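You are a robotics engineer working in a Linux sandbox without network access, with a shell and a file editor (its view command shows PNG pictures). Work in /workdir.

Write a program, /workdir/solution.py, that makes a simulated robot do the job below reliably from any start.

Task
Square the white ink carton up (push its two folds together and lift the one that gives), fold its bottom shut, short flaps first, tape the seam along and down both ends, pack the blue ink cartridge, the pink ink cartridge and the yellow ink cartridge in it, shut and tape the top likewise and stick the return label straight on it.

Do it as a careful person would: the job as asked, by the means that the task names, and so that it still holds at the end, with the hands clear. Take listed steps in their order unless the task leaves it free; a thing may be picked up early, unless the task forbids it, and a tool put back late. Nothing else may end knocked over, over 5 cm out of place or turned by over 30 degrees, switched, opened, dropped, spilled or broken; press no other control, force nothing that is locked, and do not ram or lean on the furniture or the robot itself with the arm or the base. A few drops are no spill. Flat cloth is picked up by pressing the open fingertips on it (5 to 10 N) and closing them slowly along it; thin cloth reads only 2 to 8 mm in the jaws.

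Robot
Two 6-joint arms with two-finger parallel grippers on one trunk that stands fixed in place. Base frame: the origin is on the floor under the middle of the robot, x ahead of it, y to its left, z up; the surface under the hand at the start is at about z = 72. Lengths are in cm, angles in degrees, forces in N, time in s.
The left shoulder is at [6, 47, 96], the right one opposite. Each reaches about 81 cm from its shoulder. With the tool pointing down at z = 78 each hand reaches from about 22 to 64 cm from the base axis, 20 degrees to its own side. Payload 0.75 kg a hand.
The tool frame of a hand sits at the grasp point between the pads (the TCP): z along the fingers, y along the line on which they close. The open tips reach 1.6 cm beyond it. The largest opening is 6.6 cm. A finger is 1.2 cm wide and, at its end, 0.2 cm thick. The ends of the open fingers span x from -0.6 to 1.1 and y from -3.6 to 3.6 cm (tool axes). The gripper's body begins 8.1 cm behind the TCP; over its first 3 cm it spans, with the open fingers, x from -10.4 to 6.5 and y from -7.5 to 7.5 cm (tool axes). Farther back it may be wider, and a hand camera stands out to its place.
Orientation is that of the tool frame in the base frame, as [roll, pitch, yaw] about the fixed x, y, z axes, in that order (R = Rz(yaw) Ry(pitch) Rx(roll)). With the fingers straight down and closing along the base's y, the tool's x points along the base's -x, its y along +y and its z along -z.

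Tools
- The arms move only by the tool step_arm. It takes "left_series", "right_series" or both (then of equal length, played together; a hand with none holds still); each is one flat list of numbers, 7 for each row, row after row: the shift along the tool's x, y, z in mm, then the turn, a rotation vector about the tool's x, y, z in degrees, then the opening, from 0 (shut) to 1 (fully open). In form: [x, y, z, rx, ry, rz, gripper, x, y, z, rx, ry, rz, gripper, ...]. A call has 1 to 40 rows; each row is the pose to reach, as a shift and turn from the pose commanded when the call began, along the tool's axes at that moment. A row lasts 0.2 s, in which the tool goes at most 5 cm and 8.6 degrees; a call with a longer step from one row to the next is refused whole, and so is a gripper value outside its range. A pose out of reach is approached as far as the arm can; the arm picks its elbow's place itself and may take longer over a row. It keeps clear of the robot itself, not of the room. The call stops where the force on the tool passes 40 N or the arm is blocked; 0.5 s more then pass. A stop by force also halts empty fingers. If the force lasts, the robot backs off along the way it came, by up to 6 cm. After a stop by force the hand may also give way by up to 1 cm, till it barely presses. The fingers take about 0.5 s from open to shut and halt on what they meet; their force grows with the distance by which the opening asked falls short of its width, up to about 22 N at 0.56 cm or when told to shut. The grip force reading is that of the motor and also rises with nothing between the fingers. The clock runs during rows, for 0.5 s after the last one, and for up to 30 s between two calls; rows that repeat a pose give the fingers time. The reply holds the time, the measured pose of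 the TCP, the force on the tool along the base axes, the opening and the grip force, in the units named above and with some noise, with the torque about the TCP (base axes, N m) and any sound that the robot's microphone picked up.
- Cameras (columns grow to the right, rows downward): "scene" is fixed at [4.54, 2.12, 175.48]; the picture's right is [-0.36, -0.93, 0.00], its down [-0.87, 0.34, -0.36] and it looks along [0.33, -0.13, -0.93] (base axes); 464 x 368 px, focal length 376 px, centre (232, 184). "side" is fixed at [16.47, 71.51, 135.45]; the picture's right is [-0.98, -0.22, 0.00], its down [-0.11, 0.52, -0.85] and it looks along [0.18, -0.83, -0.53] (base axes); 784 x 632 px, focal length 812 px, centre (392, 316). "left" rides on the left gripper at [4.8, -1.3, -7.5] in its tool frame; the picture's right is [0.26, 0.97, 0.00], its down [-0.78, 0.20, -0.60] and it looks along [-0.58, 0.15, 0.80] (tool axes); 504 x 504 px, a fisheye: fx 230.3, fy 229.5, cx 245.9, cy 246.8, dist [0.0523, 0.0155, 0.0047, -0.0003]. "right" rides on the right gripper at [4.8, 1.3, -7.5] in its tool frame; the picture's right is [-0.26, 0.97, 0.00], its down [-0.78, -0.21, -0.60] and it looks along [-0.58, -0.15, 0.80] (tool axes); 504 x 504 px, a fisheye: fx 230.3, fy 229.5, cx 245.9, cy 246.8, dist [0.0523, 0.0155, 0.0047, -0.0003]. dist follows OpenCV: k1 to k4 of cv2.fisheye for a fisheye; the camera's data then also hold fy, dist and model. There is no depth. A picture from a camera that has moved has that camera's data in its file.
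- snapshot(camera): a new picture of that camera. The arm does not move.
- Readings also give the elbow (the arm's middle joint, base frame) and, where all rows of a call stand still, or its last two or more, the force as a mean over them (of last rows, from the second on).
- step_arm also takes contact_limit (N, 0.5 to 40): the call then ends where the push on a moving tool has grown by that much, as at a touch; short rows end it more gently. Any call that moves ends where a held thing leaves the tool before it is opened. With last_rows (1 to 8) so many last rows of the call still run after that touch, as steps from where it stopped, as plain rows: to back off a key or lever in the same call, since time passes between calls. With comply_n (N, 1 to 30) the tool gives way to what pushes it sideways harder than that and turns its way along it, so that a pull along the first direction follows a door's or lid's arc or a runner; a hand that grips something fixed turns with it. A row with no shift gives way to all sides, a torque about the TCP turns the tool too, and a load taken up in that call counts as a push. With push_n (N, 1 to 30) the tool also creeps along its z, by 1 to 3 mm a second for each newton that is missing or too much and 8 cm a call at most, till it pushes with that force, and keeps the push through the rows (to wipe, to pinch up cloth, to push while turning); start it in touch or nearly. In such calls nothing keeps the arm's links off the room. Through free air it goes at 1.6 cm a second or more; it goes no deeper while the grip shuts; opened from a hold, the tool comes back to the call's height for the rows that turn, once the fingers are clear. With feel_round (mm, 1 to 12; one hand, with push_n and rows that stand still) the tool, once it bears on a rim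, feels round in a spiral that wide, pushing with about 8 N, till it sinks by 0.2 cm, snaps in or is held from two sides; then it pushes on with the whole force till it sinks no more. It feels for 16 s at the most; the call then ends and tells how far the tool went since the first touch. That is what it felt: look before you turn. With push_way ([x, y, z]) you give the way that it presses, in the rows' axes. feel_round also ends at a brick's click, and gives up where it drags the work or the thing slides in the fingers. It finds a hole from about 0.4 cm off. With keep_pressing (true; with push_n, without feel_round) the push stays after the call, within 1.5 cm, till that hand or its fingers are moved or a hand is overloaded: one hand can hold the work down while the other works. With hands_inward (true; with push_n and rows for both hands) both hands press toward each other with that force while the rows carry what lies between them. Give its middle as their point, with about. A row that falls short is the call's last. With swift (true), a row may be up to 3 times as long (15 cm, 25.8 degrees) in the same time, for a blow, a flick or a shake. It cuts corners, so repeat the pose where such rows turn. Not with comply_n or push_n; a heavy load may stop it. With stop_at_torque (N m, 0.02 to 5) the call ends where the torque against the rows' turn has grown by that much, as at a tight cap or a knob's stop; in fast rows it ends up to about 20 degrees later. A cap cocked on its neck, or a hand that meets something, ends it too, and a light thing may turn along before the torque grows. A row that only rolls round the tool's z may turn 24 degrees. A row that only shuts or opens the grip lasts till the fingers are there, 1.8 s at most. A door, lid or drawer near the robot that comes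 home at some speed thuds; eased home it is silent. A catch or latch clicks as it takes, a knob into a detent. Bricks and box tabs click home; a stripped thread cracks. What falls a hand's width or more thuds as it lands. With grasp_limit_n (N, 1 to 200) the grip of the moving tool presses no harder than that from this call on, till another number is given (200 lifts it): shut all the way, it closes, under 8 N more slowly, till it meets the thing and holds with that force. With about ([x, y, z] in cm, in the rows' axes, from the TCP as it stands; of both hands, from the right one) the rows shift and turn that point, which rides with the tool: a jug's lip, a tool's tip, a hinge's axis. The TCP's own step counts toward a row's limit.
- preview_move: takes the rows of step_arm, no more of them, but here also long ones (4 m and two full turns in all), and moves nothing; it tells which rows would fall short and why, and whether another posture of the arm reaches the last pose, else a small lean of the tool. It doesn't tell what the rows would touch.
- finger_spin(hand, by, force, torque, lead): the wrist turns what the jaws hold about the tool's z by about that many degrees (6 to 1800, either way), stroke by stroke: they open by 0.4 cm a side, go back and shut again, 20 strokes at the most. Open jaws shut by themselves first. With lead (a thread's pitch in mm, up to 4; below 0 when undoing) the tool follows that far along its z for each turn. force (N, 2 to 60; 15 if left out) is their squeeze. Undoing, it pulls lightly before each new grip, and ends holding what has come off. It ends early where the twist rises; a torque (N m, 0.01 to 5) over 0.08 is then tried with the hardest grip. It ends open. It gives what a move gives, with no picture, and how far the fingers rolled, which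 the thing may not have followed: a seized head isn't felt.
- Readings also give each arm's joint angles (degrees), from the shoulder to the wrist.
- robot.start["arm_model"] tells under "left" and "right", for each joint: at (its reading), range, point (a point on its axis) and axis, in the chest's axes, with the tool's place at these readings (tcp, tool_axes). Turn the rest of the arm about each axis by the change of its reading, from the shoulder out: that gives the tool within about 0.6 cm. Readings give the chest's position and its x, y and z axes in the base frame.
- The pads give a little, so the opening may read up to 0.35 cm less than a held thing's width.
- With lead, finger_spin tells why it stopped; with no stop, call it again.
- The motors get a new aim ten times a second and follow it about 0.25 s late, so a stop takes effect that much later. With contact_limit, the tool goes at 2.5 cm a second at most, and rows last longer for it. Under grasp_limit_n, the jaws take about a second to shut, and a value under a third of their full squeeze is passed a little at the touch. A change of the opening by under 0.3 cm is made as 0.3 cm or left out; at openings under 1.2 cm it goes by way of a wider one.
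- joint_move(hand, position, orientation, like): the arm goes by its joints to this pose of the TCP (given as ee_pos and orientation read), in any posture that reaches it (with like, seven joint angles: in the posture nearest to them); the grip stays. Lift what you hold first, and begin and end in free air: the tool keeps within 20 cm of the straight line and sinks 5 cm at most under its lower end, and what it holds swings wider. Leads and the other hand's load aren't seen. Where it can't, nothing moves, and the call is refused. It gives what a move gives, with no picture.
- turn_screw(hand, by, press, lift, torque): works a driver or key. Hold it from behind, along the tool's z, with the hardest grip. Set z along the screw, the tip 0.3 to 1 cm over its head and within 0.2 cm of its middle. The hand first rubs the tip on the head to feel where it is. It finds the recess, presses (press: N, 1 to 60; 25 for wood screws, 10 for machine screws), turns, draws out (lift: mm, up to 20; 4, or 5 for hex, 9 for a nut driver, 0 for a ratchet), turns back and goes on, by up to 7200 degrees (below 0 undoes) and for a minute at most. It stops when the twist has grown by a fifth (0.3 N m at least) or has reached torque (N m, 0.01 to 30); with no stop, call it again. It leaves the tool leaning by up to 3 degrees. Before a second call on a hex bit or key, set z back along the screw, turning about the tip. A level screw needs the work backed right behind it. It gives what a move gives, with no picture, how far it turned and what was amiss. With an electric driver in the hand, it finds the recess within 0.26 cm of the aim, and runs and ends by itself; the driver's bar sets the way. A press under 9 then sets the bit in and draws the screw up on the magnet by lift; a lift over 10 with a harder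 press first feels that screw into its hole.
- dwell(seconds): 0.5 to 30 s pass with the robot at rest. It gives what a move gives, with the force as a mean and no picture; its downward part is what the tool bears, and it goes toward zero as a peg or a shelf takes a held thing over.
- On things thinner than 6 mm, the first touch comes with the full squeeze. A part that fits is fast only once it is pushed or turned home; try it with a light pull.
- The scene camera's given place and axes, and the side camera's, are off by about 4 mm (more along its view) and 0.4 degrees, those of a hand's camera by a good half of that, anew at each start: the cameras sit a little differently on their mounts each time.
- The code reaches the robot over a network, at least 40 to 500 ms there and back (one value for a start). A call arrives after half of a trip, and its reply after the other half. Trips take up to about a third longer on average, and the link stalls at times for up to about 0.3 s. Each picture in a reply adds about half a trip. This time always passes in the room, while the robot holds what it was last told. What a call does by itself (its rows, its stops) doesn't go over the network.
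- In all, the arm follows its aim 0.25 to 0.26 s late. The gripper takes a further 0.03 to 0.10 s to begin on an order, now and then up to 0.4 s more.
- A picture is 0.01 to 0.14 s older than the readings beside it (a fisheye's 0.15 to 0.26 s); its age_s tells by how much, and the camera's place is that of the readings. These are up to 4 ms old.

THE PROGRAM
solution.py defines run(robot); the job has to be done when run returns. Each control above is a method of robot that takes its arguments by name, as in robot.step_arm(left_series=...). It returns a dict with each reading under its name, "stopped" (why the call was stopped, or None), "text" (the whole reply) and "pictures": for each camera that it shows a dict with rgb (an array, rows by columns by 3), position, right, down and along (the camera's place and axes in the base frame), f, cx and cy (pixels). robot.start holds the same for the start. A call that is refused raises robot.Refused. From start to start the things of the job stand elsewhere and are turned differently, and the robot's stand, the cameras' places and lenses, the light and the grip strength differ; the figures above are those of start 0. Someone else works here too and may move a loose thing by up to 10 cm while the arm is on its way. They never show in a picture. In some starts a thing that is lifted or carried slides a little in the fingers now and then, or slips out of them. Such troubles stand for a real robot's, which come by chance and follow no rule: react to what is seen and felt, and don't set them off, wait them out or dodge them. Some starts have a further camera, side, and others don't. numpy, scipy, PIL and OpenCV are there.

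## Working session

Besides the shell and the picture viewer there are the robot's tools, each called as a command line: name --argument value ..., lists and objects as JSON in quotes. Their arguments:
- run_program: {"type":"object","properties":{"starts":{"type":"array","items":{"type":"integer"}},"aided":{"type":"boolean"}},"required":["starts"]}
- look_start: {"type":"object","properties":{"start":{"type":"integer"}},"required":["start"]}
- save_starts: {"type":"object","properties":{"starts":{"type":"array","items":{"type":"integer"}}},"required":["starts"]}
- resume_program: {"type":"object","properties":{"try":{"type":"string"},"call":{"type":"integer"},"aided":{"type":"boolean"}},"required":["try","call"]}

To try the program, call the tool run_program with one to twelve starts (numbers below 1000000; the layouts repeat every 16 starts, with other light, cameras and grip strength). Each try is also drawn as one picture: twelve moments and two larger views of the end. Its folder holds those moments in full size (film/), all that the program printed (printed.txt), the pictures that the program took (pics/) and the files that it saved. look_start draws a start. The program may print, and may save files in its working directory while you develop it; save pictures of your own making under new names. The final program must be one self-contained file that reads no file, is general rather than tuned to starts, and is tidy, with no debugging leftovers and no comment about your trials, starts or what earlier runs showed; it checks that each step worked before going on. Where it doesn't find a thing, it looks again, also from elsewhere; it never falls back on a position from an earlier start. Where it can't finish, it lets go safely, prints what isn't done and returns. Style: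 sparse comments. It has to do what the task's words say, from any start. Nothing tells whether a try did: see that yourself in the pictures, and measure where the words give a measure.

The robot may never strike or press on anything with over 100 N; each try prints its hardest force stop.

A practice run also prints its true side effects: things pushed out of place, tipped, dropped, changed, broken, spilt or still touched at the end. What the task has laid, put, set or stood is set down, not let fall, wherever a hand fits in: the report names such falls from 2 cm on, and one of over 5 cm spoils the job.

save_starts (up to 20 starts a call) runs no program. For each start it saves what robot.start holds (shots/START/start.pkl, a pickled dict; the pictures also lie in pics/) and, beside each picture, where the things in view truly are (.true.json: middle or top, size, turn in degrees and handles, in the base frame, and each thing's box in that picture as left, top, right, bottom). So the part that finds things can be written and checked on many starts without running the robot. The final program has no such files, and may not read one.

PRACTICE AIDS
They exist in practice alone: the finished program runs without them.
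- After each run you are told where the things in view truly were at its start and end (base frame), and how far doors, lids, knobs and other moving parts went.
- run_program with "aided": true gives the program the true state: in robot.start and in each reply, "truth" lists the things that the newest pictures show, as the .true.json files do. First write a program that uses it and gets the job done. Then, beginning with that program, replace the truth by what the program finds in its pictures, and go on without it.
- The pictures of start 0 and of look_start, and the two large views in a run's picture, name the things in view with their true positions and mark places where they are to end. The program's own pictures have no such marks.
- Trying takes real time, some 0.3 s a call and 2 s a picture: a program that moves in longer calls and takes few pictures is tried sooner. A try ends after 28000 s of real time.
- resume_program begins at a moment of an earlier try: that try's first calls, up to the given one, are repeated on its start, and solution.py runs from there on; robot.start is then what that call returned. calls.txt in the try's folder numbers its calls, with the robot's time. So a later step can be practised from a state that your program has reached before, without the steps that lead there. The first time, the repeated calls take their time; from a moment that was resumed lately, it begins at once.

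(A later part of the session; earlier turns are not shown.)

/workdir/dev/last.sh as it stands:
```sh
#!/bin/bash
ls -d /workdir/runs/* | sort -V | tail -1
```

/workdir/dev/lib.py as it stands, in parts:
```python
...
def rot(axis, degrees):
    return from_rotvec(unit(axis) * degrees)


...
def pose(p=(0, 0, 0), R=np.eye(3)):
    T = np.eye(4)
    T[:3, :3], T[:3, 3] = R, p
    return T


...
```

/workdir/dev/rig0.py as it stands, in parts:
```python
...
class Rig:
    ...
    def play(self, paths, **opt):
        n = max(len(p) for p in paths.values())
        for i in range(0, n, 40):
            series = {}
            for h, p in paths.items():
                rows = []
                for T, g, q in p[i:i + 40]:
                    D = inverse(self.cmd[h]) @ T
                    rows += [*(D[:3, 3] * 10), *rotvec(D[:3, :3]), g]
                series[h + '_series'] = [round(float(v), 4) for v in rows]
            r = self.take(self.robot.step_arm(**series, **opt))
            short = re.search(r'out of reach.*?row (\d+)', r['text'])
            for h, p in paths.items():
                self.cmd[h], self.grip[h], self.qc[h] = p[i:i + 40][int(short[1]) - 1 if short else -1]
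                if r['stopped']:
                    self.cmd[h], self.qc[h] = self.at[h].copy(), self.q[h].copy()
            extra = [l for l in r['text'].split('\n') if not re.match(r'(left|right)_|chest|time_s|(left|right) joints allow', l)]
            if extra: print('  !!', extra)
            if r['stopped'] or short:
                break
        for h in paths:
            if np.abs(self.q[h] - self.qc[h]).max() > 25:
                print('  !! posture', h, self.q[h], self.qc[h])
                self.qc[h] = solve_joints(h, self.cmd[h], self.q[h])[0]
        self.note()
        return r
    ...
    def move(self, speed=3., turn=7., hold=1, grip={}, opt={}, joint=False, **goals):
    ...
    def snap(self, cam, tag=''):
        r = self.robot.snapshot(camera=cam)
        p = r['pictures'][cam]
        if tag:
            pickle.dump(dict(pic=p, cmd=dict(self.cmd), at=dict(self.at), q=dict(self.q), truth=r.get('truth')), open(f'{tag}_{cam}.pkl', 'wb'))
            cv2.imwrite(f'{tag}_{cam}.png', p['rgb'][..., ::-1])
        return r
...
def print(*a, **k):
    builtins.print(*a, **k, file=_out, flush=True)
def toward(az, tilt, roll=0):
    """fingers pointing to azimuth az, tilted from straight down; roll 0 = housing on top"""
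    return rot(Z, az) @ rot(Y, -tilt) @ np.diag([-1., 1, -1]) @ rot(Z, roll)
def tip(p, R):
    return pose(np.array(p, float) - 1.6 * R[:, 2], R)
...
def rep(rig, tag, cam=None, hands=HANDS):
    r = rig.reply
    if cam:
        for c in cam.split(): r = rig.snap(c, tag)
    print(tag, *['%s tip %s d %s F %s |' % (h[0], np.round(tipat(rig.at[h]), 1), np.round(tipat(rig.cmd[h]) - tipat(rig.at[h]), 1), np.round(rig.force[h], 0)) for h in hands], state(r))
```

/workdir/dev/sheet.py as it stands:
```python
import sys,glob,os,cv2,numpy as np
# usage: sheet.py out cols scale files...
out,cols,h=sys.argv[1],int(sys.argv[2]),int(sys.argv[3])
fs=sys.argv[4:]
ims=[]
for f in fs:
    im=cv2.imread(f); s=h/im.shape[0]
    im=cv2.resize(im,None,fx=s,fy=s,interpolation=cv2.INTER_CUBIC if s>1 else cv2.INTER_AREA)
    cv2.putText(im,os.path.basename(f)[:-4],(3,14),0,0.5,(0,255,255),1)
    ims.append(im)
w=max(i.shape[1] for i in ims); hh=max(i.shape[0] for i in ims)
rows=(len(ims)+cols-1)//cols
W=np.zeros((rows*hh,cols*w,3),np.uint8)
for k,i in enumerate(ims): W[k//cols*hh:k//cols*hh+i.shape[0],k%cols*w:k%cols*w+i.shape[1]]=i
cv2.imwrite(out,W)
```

View /workdir/v/a.png

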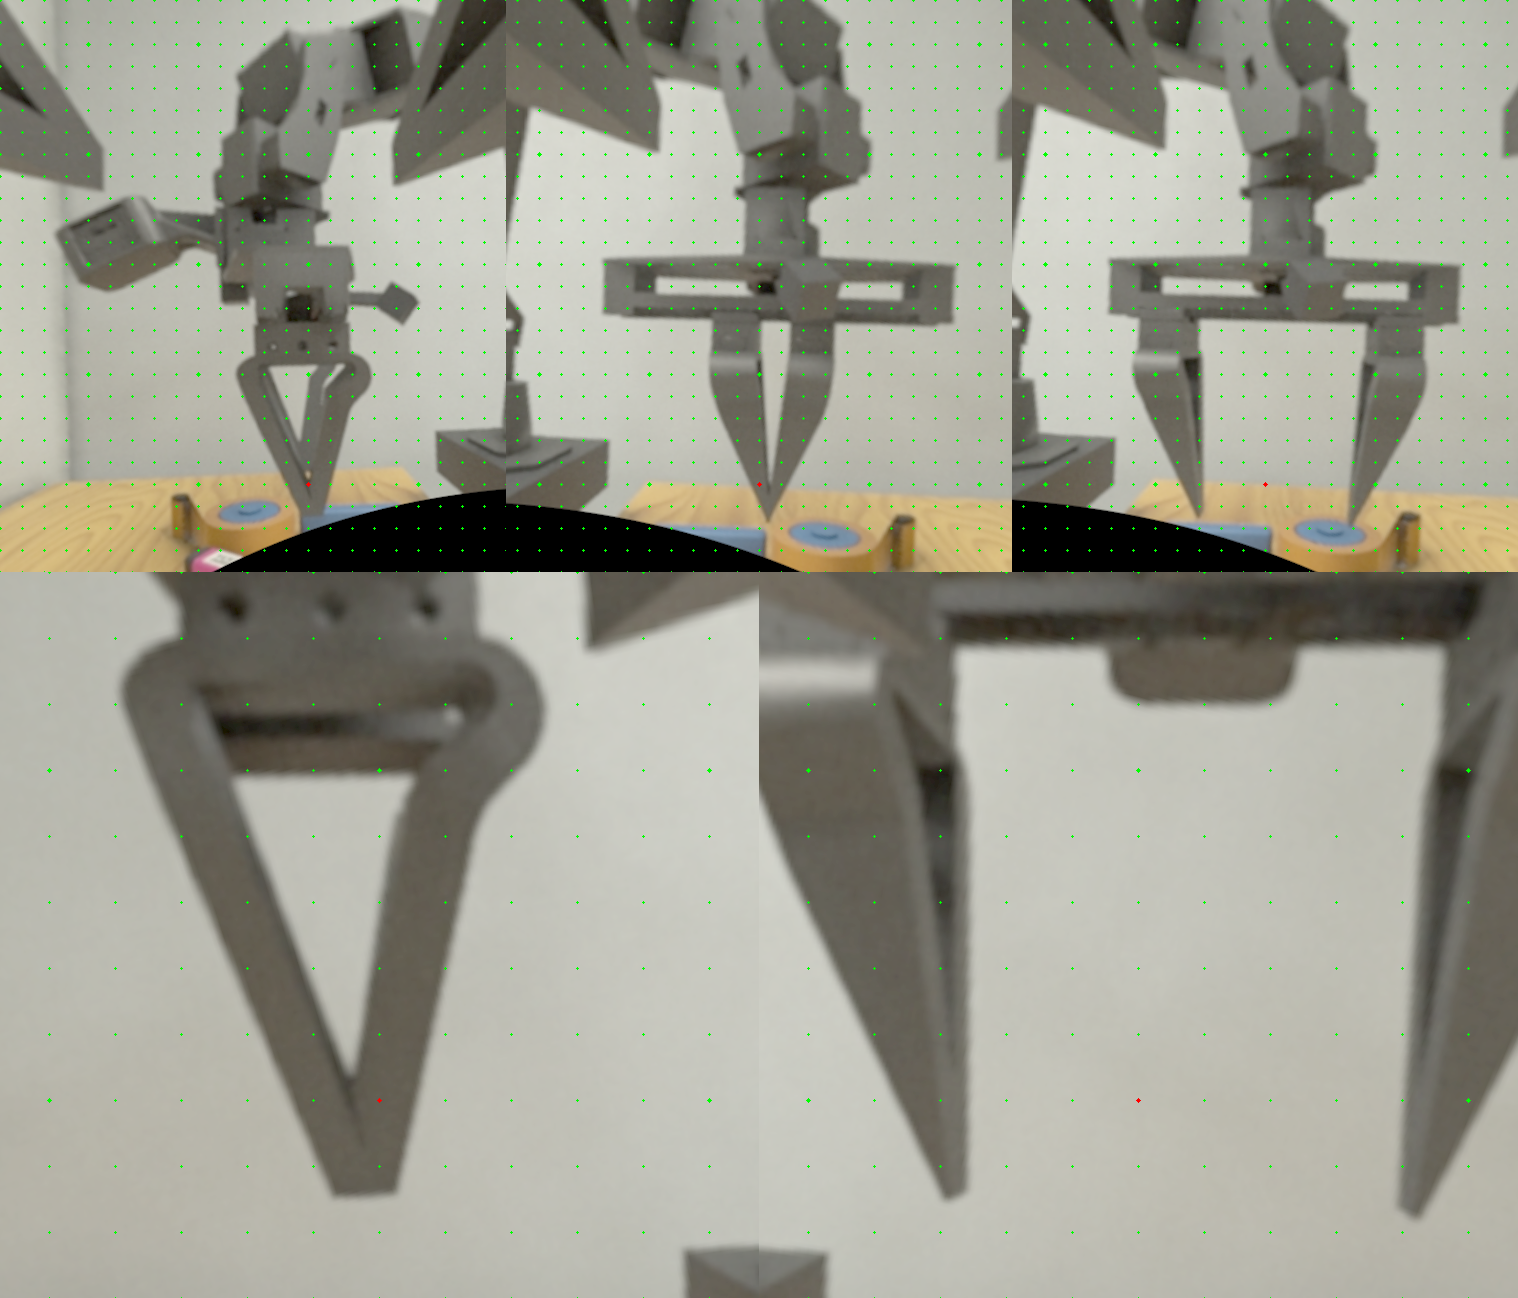

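```bash
cd /workdir; cat > dev/e5.py <<'E'
def run(robot):
    rig = Rig(robot)
    RL, RR = toward(-90, 35, -90), toward(90, 25, 90)
    rig.move(left=tip([36, 13, 80], RL), right=tip([39, -27, 84], RR), grip={'left': 0, 'right': 0}, joint=True)
    print(rig.q)
    rig.move(left=tip([37, 12.5, 71.3], RL), right=tip([39, -26.7, 71.7], RR), speed=1.5, hold=3)
    rep(rig, 'a0', 'scene')
    rig.move(left=tip([37.5, 11, 71.3], RL), right=tip([39, -25, 72.0], RR), speed=.5, hold=3)
    rep(rig, 'a1')
    rig.move(left=tip([37.5, 15, 71.6], RL), right=tip([38, -22.5, 72.0], RR), speed=.5, hold=3)
    rig.move(left=tip([37.8, 15, 71.5], RL), right=tip([37.8, -24, 72.0], RR), speed=.5, hold=3)
    rep(rig, 'a2')
    for z in (72.2, 72.6, 73.0, 73.4):
        rig.move(left=tip([37.8, 14.5, 71.6], RL), right=tip([37.8, -23.8, z], RR), speed=.5, hold=3)
        for d in (0.5, 1, 1.5, 2):
            rig.move(left=tip([37.8, 14.2 - d*.8, 71.6], RL), right=tip([37.8, -22.8 + d*.8, z], RR), speed=.5, hold=5)
            rep(rig, 'z%.1f_%.1f' % (z, d))
        rig.snap('right', 'z%d' % (z * 10)); rig.snap('left', 'z%d' % (z * 10))
E
cat dev/lib.py dev/rig0.py dev/e5.py > solution.py
```

```text
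(no output)
```

run_program --starts '[0]' --aided true

```text
start 0: the program ran to its end; ended at 59 s after 34 calls; force stops 1, the hardest at 44 N; side effects: ink carton back is still touched; ink carton left is still touched; ink label is still touched; picture: runs/009_start0/film.png
truly, at the start (base frame, cm): white ink carton middle [37.8, 0.0, 72.2], turned -90.0 degrees; blue ink cartridge middle [24.3, -34.0, 74.6], turned 3.0 degrees; white ink carton inside top [33.3, 0.0, 79.8], turned -90.0 degrees; pink ink cartridge middle [45.3, -34.6, 74.6], turned -123.0 degrees; yellow ink cartridge middle [35.0, -33.7, 74.6], turned 21.0 degrees; return label middle [45.3, 25.5, 79.5], turned -90.0 degrees; white ink carton left wall middle [37.8, 3.5, 72.8], turned to 2.0 degrees (shut 90.0, open 0.0); white ink carton left bottom flap middle [29.3, 3.5, 72.8], turned to 0.0 degrees (shut 90.0, open 0.0); white ink carton front bottom flap middle [28.9, 0.0, 72.2], turned to 0.0 degrees (shut 90.0, open 0.0); white ink carton left top flap middle [46.3, 3.5, 72.8], turned to 0.0 degrees (shut 90.0, open 0.0); blue tape gun middle [41.2, -47.3, 74.9], turned -2.0 degrees; white ink carton front top flap middle [46.7, 0.0, 72.2], turned to 0.0 degrees (shut 90.0, open 0.0); white ink carton right bottom flap middle [29.3, -18.5, 72.4], turned to -0.0 degrees (shut 90.0, open 0.0); white ink carton back wall middle [37.8, -15.0, 73.1], turned to 178.0 degrees (shut 90.0, open 0.0); white ink carton back bottom flap middle [28.9, -15.0, 73.1], turned to 0.0 degrees (shut 90.0, open 0.0); label feeder middle [47.9, 25.5, 75.7], turned -90.0 degrees
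truly, at the end (base frame, cm): white ink carton middle [38.7, 2.8, 72.2], turned -92.0 degrees; blue ink cartridge middle [24.3, -34.0, 74.6], turned 3.0 degrees; white ink carton inside top [34.3, 2.9, 79.8], turned -92.0 degrees; pink ink cartridge middle [45.3, -34.6, 74.6], turned -123.0 degrees; yellow ink cartridge middle [33.7, -31.3, 74.6], turned 22.0 degrees; return label middle [45.2, 26.3, 79.8], turned -99.0 degrees; white ink carton right wall middle [38.1, -15.8, 72.4], turned to 2.0 degrees (shut 90.0, open 0.0); white ink carton left wall middle [38.8, 6.3, 72.8], turned to 2.0 degrees (shut 90.0, open 0.0); white ink carton left bottom flap middle [30.4, 6.6, 72.8], turned to 0.0 degrees (shut 90.0, open 0.0); white ink carton back wall middle [38.2, -12.2, 73.1], turned to 178.0 degrees (shut 90.0, open 0.0); white ink carton right bottom flap middle [29.6, -15.4, 72.4], turned to -0.0 degrees (shut 90.0, open 0.0); white ink carton left top flap middle [47.3, 6.0, 72.8], turned to 0.0 degrees (shut 90.0, open 0.0); white ink carton front bottom flap middle [29.8, 3.1, 72.2], turned to 0.0 degrees (shut 90.0, open 0.0); white ink carton back bottom flap middle [29.3, -11.9, 73.1], turned to 0.0 degrees (shut 90.0, open 0.0); white ink carton back top flap middle [47.1, -12.5, 73.1], turned to 0.0 degrees (shut 90.0, open 0.0); label feeder middle [47.9, 25.5, 75.7], turned -90.0 degrees
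truly, parts that move: white ink carton left wall turns from 90 (shut) to 0 (open) degrees: 2 at the start, 2 to 2 on the way, 2 at the end; white ink carton left bottom flap turns from 90 (shut) to 0 (open) degrees: 0 at the start, 0 to 0 on the way, 0 at the end; white ink carton front bottom flap turns from 90 (shut) to 0 (open) degrees: 0 at the start, 0 to 0.1 on the way, 0 at the end; white ink carton left top flap turns from 90 (shut) to 0 (open) degrees: 0 at the start, 0 to 0 on the way, 0 at the end; white ink carton front top flap turns from 90 (shut) to 0 (open) degrees: 0 at the start, 0 to 0 on the way, 0 at the end; white ink carton right bottom flap turns from 90 (shut) to 0 (open) degrees: -0 at the start, -0 to -0 on the way, -0 at the end; white ink carton back wall turns from 90 (shut) to 0 (open) degrees: 178 at the start, 178 to 178 on the way, 178 at the end; white ink carton back bottom flap turns from 90 (shut) to 0 (open) degrees: 0 at the start, 0 to 0 on the way, 0 at the end
```

```bash
cd /workdir; R=$(dev/last.sh); sed -E 's/ (bb|bt|fb|ft|lb|lt|rb|rt|BW)=-?[0-9]+//g' $R/out.txt; python3 dev/sheet.py v/a.png 4 450 $R/z*png
```

```text
{'left': array([-36.1,  25.9, 115.4, -61. ,  32.6,  15.3]), 'right': array([ 18.3,  12.8, 118.8,  34.6,  45.3,  -6.3])}
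a0 l tip [36.6 12.1 72.3] d [ 0.4  0.4 -1. ] F [-14.  12.  17.] | r tip [ 39.  -26.8  72.2] d [-0.   0.1 -0.5] F [-3. -2.  7.] |  C=[37.8, 0.0, 72.2]/-90.0/0 in=[33.3, 0.0, 79.8]/-90.0 LW=2
  !! ['stops so far: 1, the hardest at 44 N', 'stopped in row 3 (left hand): the force on the tool passed its limit at 44 N (the readings are from after the stop); the commanded pose is now the measured one']
a1 l tip [36.8 11.6 72.6] d [0. 0. 0.] F [ 2. -2. -0.] | r tip [ 39.1 -26.1  72.2] d [0. 0. 0.] F [0. 1. 4.] |  C=[37.8, 0.1, 72.2]/-90.0/0 in=[33.3, 0.1, 79.8]/-90.0 LW=2
  !! ['stops so far: 1, the hardest at 44 N']
  !! ['stops so far: 1, the hardest at 44 N']
a2 l tip [37.2 14.  72.3] d [ 0.6  1.  -0.8] F [-6. -8.  9.] | r tip [ 38.3 -23.9  72.3] d [-0.5 -0.1 -0.3] F [5. 3. 7.] |  C=[37.7, 2.9, 72.2]/-92.0/0 in=[33.2, 3.0, 79.8]/-92.0 LW=2
  !! ['stops so far: 1, the hardest at 44 N']
  !! ['stops so far: 1, the hardest at 44 N']
z72.2_0.5 l tip [37.2 14.  72.3] d [ 0.6 -0.2 -0.7] F [-18.  17.  24.] | r tip [ 37.6 -23.   72.3] d [ 0.2  0.6 -0.1] F [-3. -5.  1.] |  C=[37.7, 3.0, 72.2]/-92.0/0 in=[33.2, 3.1, 79.9]/-92.0 LW=2
  !! ['stops so far: 1, the hardest at 44 N']
z72.2_1.0 l tip [37.7 13.9 72.3] d [ 0.1 -0.5 -0.7] F [-14.  18.  22.] | r tip [ 37.9 -23.1  72.3] d [-0.1  1.1 -0.1] F [ -3. -12.   3.] |  C=[38.1, 2.9, 72.2]/-92.0/0 in=[33.6, 3.1, 79.8]/-92.0 LW=2
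  !! ['stops so far: 1, the hardest at 44 N']
z72.2_1.5 l tip [37.8 13.9 72.3] d [-0.  -0.9 -0.7] F [-14.  23.  24.] | r tip [ 38.  -23.1  72.2] d [-0.2  1.5 -0. ] F [ -6. -18.   8.] |  C=[38.2, 2.9, 72.2]/-92.0/0 in=[33.7, 3.1, 79.8]/-92.0 LW=2
  !! ['stops so far: 1, the hardest at 44 N']
z72.2_2.0 l tip [37.8 13.9 72.3] d [ 0.  -1.3 -0.7] F [-6.  8.  6.] | r tip [ 38.1 -23.2  72.2] d [-0.3  2.  -0. ] F [-1. -5.  0.] |  C=[38.2, 2.8, 72.2]/-92.0/0 in=[33.8, 3.0, 79.9]/-92.0 LW=2
  !! ['stops so far: 1, the hardest at 44 N']
  !! ['stops so far: 1, the hardest at 44 N']
z72.6_0.5 l tip [37.7 14.8 72.4] d [ 0.1 -1.  -0.8] F [-2.  3.  6.] | r tip [ 37.5 -24.1  72.2] d [0.3 1.7 0.4] F [-2. -1. -1.] |  C=[38.2, 2.7, 72.2]/-92.0/0 in=[33.8, 2.8, 79.8]/-92.0 LW=2 RW=2
  !! ['stops so far: 1, the hardest at 44 N']
z72.6_1.0 l tip [37.7 14.8 72.4] d [ 0.1 -1.4 -0.8] F [-4.  9. 10.] | r tip [ 37.6 -23.6  72.4] d [0.2 1.6 0.2] F [-2. -2. -0.] |  C=[38.2, 2.7, 72.2]/-92.0/0 in=[33.8, 2.8, 79.8]/-92.0 LW=2 RW=2
  !! ['stops so far: 1, the hardest at 44 N']
z72.6_1.5 l tip [37.7 14.1 72.5] d [ 0.1 -1.1 -0.9] F [-3.  2.  2.] | r tip [ 37.6 -23.3  72.4] d [0.2 1.7 0.2] F [-2. -2.  0.] |  C=[38.2, 2.7, 72.2]/-92.0/0 in=[33.8, 2.8, 79.8]/-92.0 LW=2 RW=2
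  !! ['stops so far: 1, the hardest at 44 N']
z72.6_2.0 l tip [37.9 13.9 72.6] d [-0.1 -1.3 -1. ] F [-4.  7.  3.] | r tip [ 37.8 -23.1  72.5] d [0.  1.9 0.1] F [-3. -5.  0.] |  C=[38.4, 2.9, 72.2]/-92.0/0 in=[33.9, 3.0, 79.9]/-92.0 LW=2 RW=2
  !! ['stops so far: 1, the hardest at 44 N']
  !! ['stops so far: 1, the hardest at 44 N']
z73.0_0.5 l tip [38.  14.9 72.4] d [-0.2 -1.1 -0.8] F [0. 2. 4.] | r tip [ 37.6 -24.3  72.5] d [0.2 1.9 0.5] F [-2. -1. -2.] |  C=[38.5, 2.8, 72.2]/-92.0/0 in=[34.0, 2.9, 79.8]/-92.0 LW=2 RW=2
  !! ['stops so far: 1, the hardest at 44 N']
z73.0_1.0 l tip [37.7 14.4 72.4] d [ 0.1 -1.  -0.8] F [-3.  4.  4.] | r tip [ 37.6 -23.9  72.6] d [0.2 1.9 0.4] F [-2. -2. -1.] |  C=[38.5, 2.8, 72.2]/-92.0/0 in=[34.0, 2.9, 79.8]/-92.0 LW=2 RW=2
  !! ['stops so far: 1, the hardest at 44 N']
z73.0_1.5 l tip [37.7 14.  72.5] d [ 0.1 -1.  -0.9] F [-3.  3.  2.] | r tip [ 37.6 -23.4  72.8] d [0.2 1.8 0.2] F [-2. -1. -0.] |  C=[38.5, 2.8, 72.2]/-92.0/0 in=[34.0, 2.9, 79.8]/-92.0 LW=2 RW=2
  !! ['stops so far: 1, the hardest at 44 N']
z73.0_2.0 l tip [37.9 13.9 72.5] d [-0.1 -1.3 -0.9] F [-4.  5.  3.] | r tip [ 37.8 -23.2  72.8] d [0.  2.  0.2] F [-3. -5.  1.] |  C=[38.5, 2.8, 72.2]/-92.0/0 in=[34.1, 3.0, 79.8]/-92.0 LW=2 RW=2
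  !! ['stops so far: 1, the hardest at 44 N']
  !! ['stops so far: 1, the hardest at 44 N']
z73.4_0.5 l tip [37.9 14.9 72.4] d [-0.1 -1.1 -0.8] F [-1.  1.  4.] | r tip [ 37.6 -24.1  73. ] d [0.2 1.7 0.4] F [-2. -1. -1.] |  C=[38.5, 2.8, 72.2]/-92.0/0 in=[34.1, 2.9, 79.8]/-92.0 LW=2 RW=2
  !! ['stops so far: 1, the hardest at 44 N']
z73.4_1.0 l tip [37.9 14.8 72.4] d [-0.1 -1.4 -0.8] F [-4. 10. 10.] | r tip [ 37.5 -23.8  73. ] d [0.3 1.8 0.4] F [-2. -2. -0.] |  C=[38.5, 2.8, 72.2]/-92.0/0 in=[34.1, 2.9, 79.8]/-92.0 LW=2 RW=2
  !! ['stops so far: 1, the hardest at 44 N']
z73.4_1.5 l tip [37.7 14.  72.5] d [ 0.1 -1.  -0.9] F [-3.  3.  2.] | r tip [ 37.8 -23.3  73.2] d [0.  1.7 0.2] F [-3. -2.  1.] |  C=[38.5, 2.8, 72.2]/-92.0/0 in=[34.1, 2.9, 79.8]/-92.0 LW=2 RW=2
  !! ['stops so far: 1, the hardest at 44 N']
z73.4_2.0 l tip [37.9 13.9 72.6] d [-0.1 -1.3 -1. ] F [-4.  6.  3.] | r tip [ 37.8 -23.3  73.2] d [0.  2.1 0.2] F [-3. -4.  0.] |  C=[38.7, 2.7, 72.2]/-92.0/0 in=[34.2, 2.9, 79.8]/-92.0 LW=2 RW=2
```

View /workdir/v/a.png

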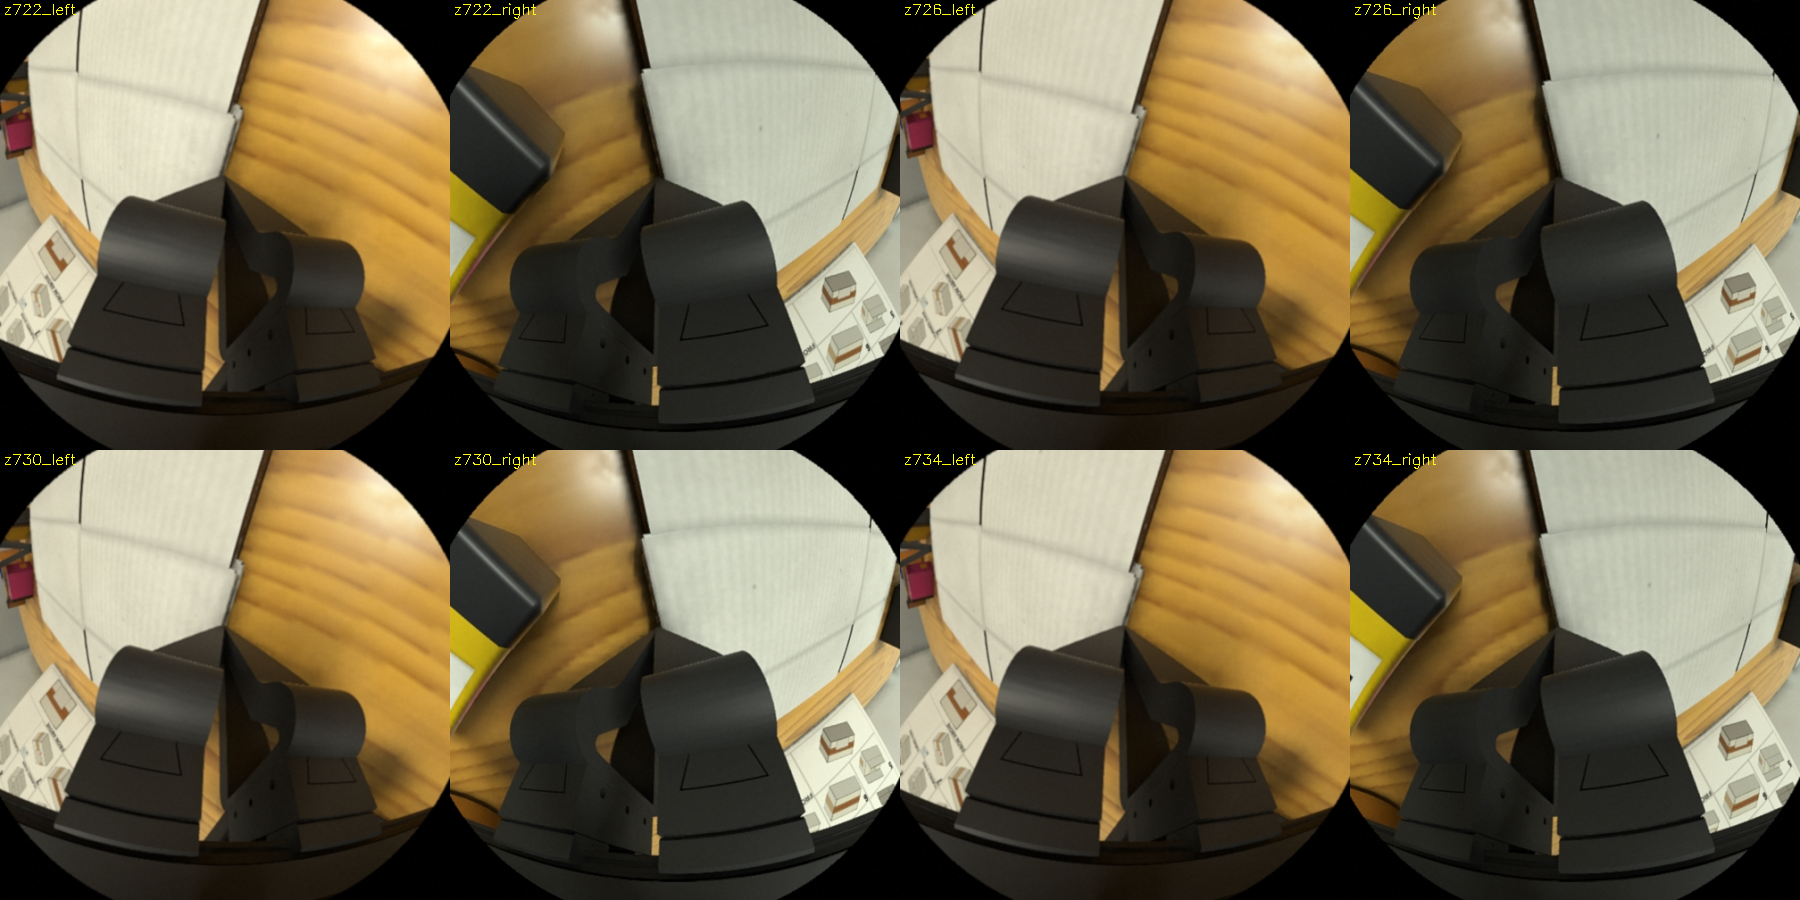

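```bash
cd /workdir; sed -i "s/chest|time_s|/chest|stops so far|time_s|/" dev/rig0.py; cat >> dev/rig0.py <<'E'
def thing(r, name):
    for t in r['truth']:
        if t['name'] == name: return t
def flat_frame(r):
    t = thing(r, 'white ink carton inside')
    R = rot(Z, t['yaw'] + 90)
    return pose(np.array([*t['top'][:2], 72]) + R @ X * 4.5, R)
_state = state
def state(r, keep=None):
    return re.sub(r' (\w\w)=-?0\b', '', _state(r))
E
cat > dev/e6.py <<'E'
def run(robot):
    rig = Rig(robot)
    C = flat_frame(robot.start)
    RL, RR = toward(-90, 5, -90), toward(90, 40, 90)
    P = lambda y, z, R: C @ tip([0, y, z], R)
    rig.move(left=P(12.5, 12, RL), right=P(-27.5, 12, RR), grip={'left': 0, 'right': 0}, joint=True)
    rig.move(left=P(12.5, -.4, RL), right=P(-27.5, -.2, RR), speed=1.5, hold=3)
    rep(rig, 'a0')
    rig.move(left=P(11.8, -.4, RL), right=P(-25.5, 0.1, RR), speed=.5, hold=3)
    rep(rig, 'a1', 'left right')
    rig.move(left=P(11.5, -.4, RL), right=P(-24.5, 1, RR), speed=.5, hold=3)
    rep(rig, 'a2')
    for d in np.arange(0.4, 3, 0.4):
        rig.move(left=P(11.5 - d * .6, -.4, RL), right=P(-24.5 + d, 1.2, RR), speed=.5, hold=3)
        rep(rig, 'd%.1f' % d)
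    rep(rig, 'a3', 'left right side')
E
cat dev/lib.py dev/rig0.py dev/e6.py > solution.py
```

```text
(no output)
```

run_program --starts '[14]' --aided true

```text
start 14: the program ran to its end; ended at 20 s after 16 calls; force stops 0; side effects: ink carton left is still touched; ink yellow is still touched; picture: runs/010_start14/film.png
truly, at the start (base frame, cm): blue ink cartridge middle [24.3, -34.0, 74.6], turned 3.0 degrees; white ink carton inside top [41.8, 5.0, 79.8], turned -93.0 degrees; pink ink cartridge middle [31.0, -34.0, 74.6], turned -2.0 degrees; yellow ink cartridge middle [40.7, -32.0, 74.6], turned 86.0 degrees; return label middle [45.3, 25.5, 79.5], turned -90.0 degrees; white ink carton right bottom flap middle [36.7, -13.2, 72.4], turned to -0.0 degrees (shut 90.0, open 0.0); white ink carton back bottom flap middle [36.5, -9.7, 73.1], turned to 0.0 degrees (shut 90.0, open 0.0); white ink carton right wall middle [45.2, -13.7, 72.4], turned to 2.0 degrees (shut 90.0, open 0.0); white ink carton back wall middle [45.4, -10.2, 73.1], turned to 178.0 degrees (shut 90.0, open 0.0); white ink carton right top flap middle [53.7, -14.2, 72.4], turned to -0.0 degrees (shut 90.0, open 0.0); white ink carton left bottom flap middle [38.0, 8.8, 72.8], turned to 0.0 degrees (shut 90.0, open 0.0); white ink carton front bottom flap middle [37.4, 5.3, 72.2], turned to 0.0 degrees (shut 90.0, open 0.0); white ink carton back top flap middle [54.3, -10.7, 73.1], turned to 0.0 degrees (shut 90.0, open 0.0); blue tape gun middle [41.2, -47.3, 74.9], turned -2.0 degrees; white ink carton left wall middle [46.5, 8.3, 72.8], turned to 2.0 degrees (shut 90.0, open 0.0); label feeder middle [47.9, 25.5, 75.7], turned -90.0 degrees
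truly, at the end (base frame, cm): white ink carton middle [46.2, 2.8, 72.2], turned -93.0 degrees; blue ink cartridge middle [24.3, -34.0, 74.6], turned 3.0 degrees; white ink carton inside top [41.8, 3.1, 79.8], turned -93.0 degrees; pink ink cartridge middle [31.0, -34.0, 74.6], turned -2.0 degrees; yellow ink cartridge middle [41.0, -26.3, 74.6], turned 100.0 degrees; return label middle [45.3, 25.5, 79.5], turned -90.0 degrees; white ink carton back wall middle [45.4, -12.1, 73.1], turned to 178.0 degrees (shut 90.0, open 0.0); white ink carton left wall middle [46.4, 6.3, 72.8], turned to 2.0 degrees (shut 90.0, open 0.0); white ink carton right top flap middle [53.6, -16.1, 72.4], turned to -0.0 degrees (shut 90.0, open 0.0); white ink carton back top flap middle [54.2, -12.7, 73.1], turned to 0.0 degrees (shut 90.0, open 0.0); white ink carton right bottom flap middle [36.7, -15.2, 72.4], turned to -0.0 degrees (shut 90.0, open 0.0); white ink carton left bottom flap middle [38.0, 6.8, 72.8], turned to 0.0 degrees (shut 90.0, open 0.0); label feeder middle [47.9, 25.5, 75.7], turned -90.0 degrees; white ink carton left top flap middle [54.9, 5.8, 72.8], turned to 0.0 degrees (shut 90.0, open 0.0); white ink carton back bottom flap middle [36.5, -11.6, 73.1], turned to 0.0 degrees (shut 90.0, open 0.0); white ink carton front bottom flap middle [37.4, 3.3, 72.2], turned to 0.0 degrees (shut 90.0, open 0.0)
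truly, parts that move: white ink carton right bottom flap turns from 90 (shut) to 0 (open) degrees: -0 at the start, -0 to -0 on the way, -0 at the end; white ink carton back bottom flap turns from 90 (shut) to 0 (open) degrees: 0 at the start, 0 to 0 on the way, 0 at the end; white ink carton right wall turns from 90 (shut) to 0 (open) degrees: 2 at the start, 2 to 2 on the way, 2 at the end; white ink carton back wall turns from 90 (shut) to 0 (open) degrees: 178 at the start, 178 to 178 on the way, 178 at the end; white ink carton right top flap turns from 90 (shut) to 0 (open) degrees: -0 at the start, -0 to -0 on the way, -0 at the end; white ink carton left bottom flap turns from 90 (shut) to 0 (open) degrees: 0 at the start, 0 to 0 on the way, 0 at the end; white ink carton front bottom flap turns from 90 (shut) to 0 (open) degrees: 0 at the start, 0 to 0 on the way, 0 at the end; white ink carton back top flap turns from 90 (shut) to 0 (open) degrees: 0 at the start, 0 to 0 on the way, 0 at the end
```

```bash
cd /workdir; R=$(dev/last.sh); cat $R/out.txt; python3 dev/sheet.py v/a.png 3 450 $R/a3*png
```

```text
a0 l tip [47.1 16.3 73.1] d [-0.1  1.  -1.5] F [-2. -2.  9.] | r tip [ 45.3 -22.3  73.4] d [-0.5 -0.4 -1.6] F [-8. -4. 21.] |  BW=178 in=[41.8, 5.0, 79.8]/-93.0 LW=2 RW=2
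a1 l tip [47.  16.2 72.7] d [-0.   0.3 -1.1] F [-12.  10.  12.] | r tip [ 45.6 -20.7  73.4] d [-0.6  0.  -1.3] F [-5. -6. 13.] |  C=[46.3, 4.8, 72.2]/-93.0/0 BW=178 in=[41.8, 5.0, 79.8]/-93.0 LW=2 RW=2
a2 l tip [46.8 16.1 72.1] d [ 0.1  0.1 -0.5] F [-6.  5.  3.] | r tip [ 45.1 -19.6  73.3] d [-0.1 -0.1 -0.3] F [-4. -2.  3.] |  C=[46.3, 4.7, 72.2]/-93.0/0 BW=178 in=[41.8, 4.9, 79.8]/-93.0 LW=2 RW=2
d0.4 l tip [46.9 15.8 72.2] d [ 0.   0.2 -0.6] F [-7.  6.  2.] | r tip [ 45.1 -19.1  73.4] d [-0.1 -0.2 -0.2] F [-5. -3.  2.] |  C=[46.3, 4.4, 72.2]/-94.0/0 BW=178 in=[41.9, 4.6, 79.8]/-94.0 LW=2 RW=2
d0.8 l tip [46.9 15.6 72.1] d [-0.   0.2 -0.5] F [-7.  6.  2.] | r tip [ 45.1 -18.9  73.5] d [-0.  -0.  -0.3] F [-4. -3.  4.] |  C=[46.3, 4.1, 72.2]/-94.0/0 BW=178 in=[41.9, 4.4, 79.8]/-94.0 LW=2 RW=2
d1.2 l tip [47.  15.3 72.2] d [-0.1  0.3 -0.6] F [-7.  6.  3.] | r tip [ 45.2 -18.5  73.6] d [-0.1 -0.  -0.4] F [-5. -3.  3.] |  C=[46.4, 3.9, 72.2]/-94.0/0 BW=178 in=[41.9, 4.1, 79.8]/-94.0 LW=2 RW=2
d1.6 l tip [46.9 15.1 72.1] d [-0.   0.2 -0.5] F [-7.  6.  3.] | r tip [ 45.2 -18.1  73.7] d [-0.1  0.  -0.5] F [-5. -3.  4.] |  C=[46.3, 3.7, 72.2]/-94.0/0 BW=178 in=[41.9, 3.9, 79.8]/-94.0 LW=2 RW=2
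d2.0 l tip [46.9 14.9 72.1] d [-0.   0.2 -0.5] F [-7.  6.  3.] | r tip [ 45.3 -17.8  73.7] d [-0.1  0.1 -0.5] F [-4. -3.  4.] |  C=[46.3, 3.5, 72.2]/-94.0/0 BW=178 in=[41.9, 3.7, 79.8]/-94.0 LW=2 RW=2
d2.4 l tip [46.8 14.7 72.1] d [-0.   0.1 -0.5] F [-7.  6.  2.] | r tip [ 45.2 -17.4  73.7] d [-0.1  0.1 -0.5] F [-5. -3.  5.] |  C=[46.3, 3.2, 72.2]/-93.0/0 BW=178 in=[41.8, 3.5, 79.8]/-93.0 LW=2 RW=2
d2.8 l tip [46.7 14.3 72.1] d [ 0.1  0.3 -0.5] F [-7.  6.  2.] | r tip [ 45.2 -16.9  73.7] d [-0.  -0.  -0.5] F [-4. -3.  4.] |  C=[46.2, 2.8, 72.2]/-93.0/0 BW=178 in=[41.8, 3.1, 79.8]/-93.0 LW=2 RW=2
a3 l tip [46.7 14.3 72.1] d [ 0.1  0.3 -0.5] F [-7.  6.  2.] | r tip [ 45.2 -16.9  73.7] d [-0.  -0.  -0.5] F [-4. -3.  4.] |  C=[46.2, 2.8, 72.2]/-93.0/0 BW=178 in=[41.8, 3.1, 79.8]/-93.0 LW=2
```

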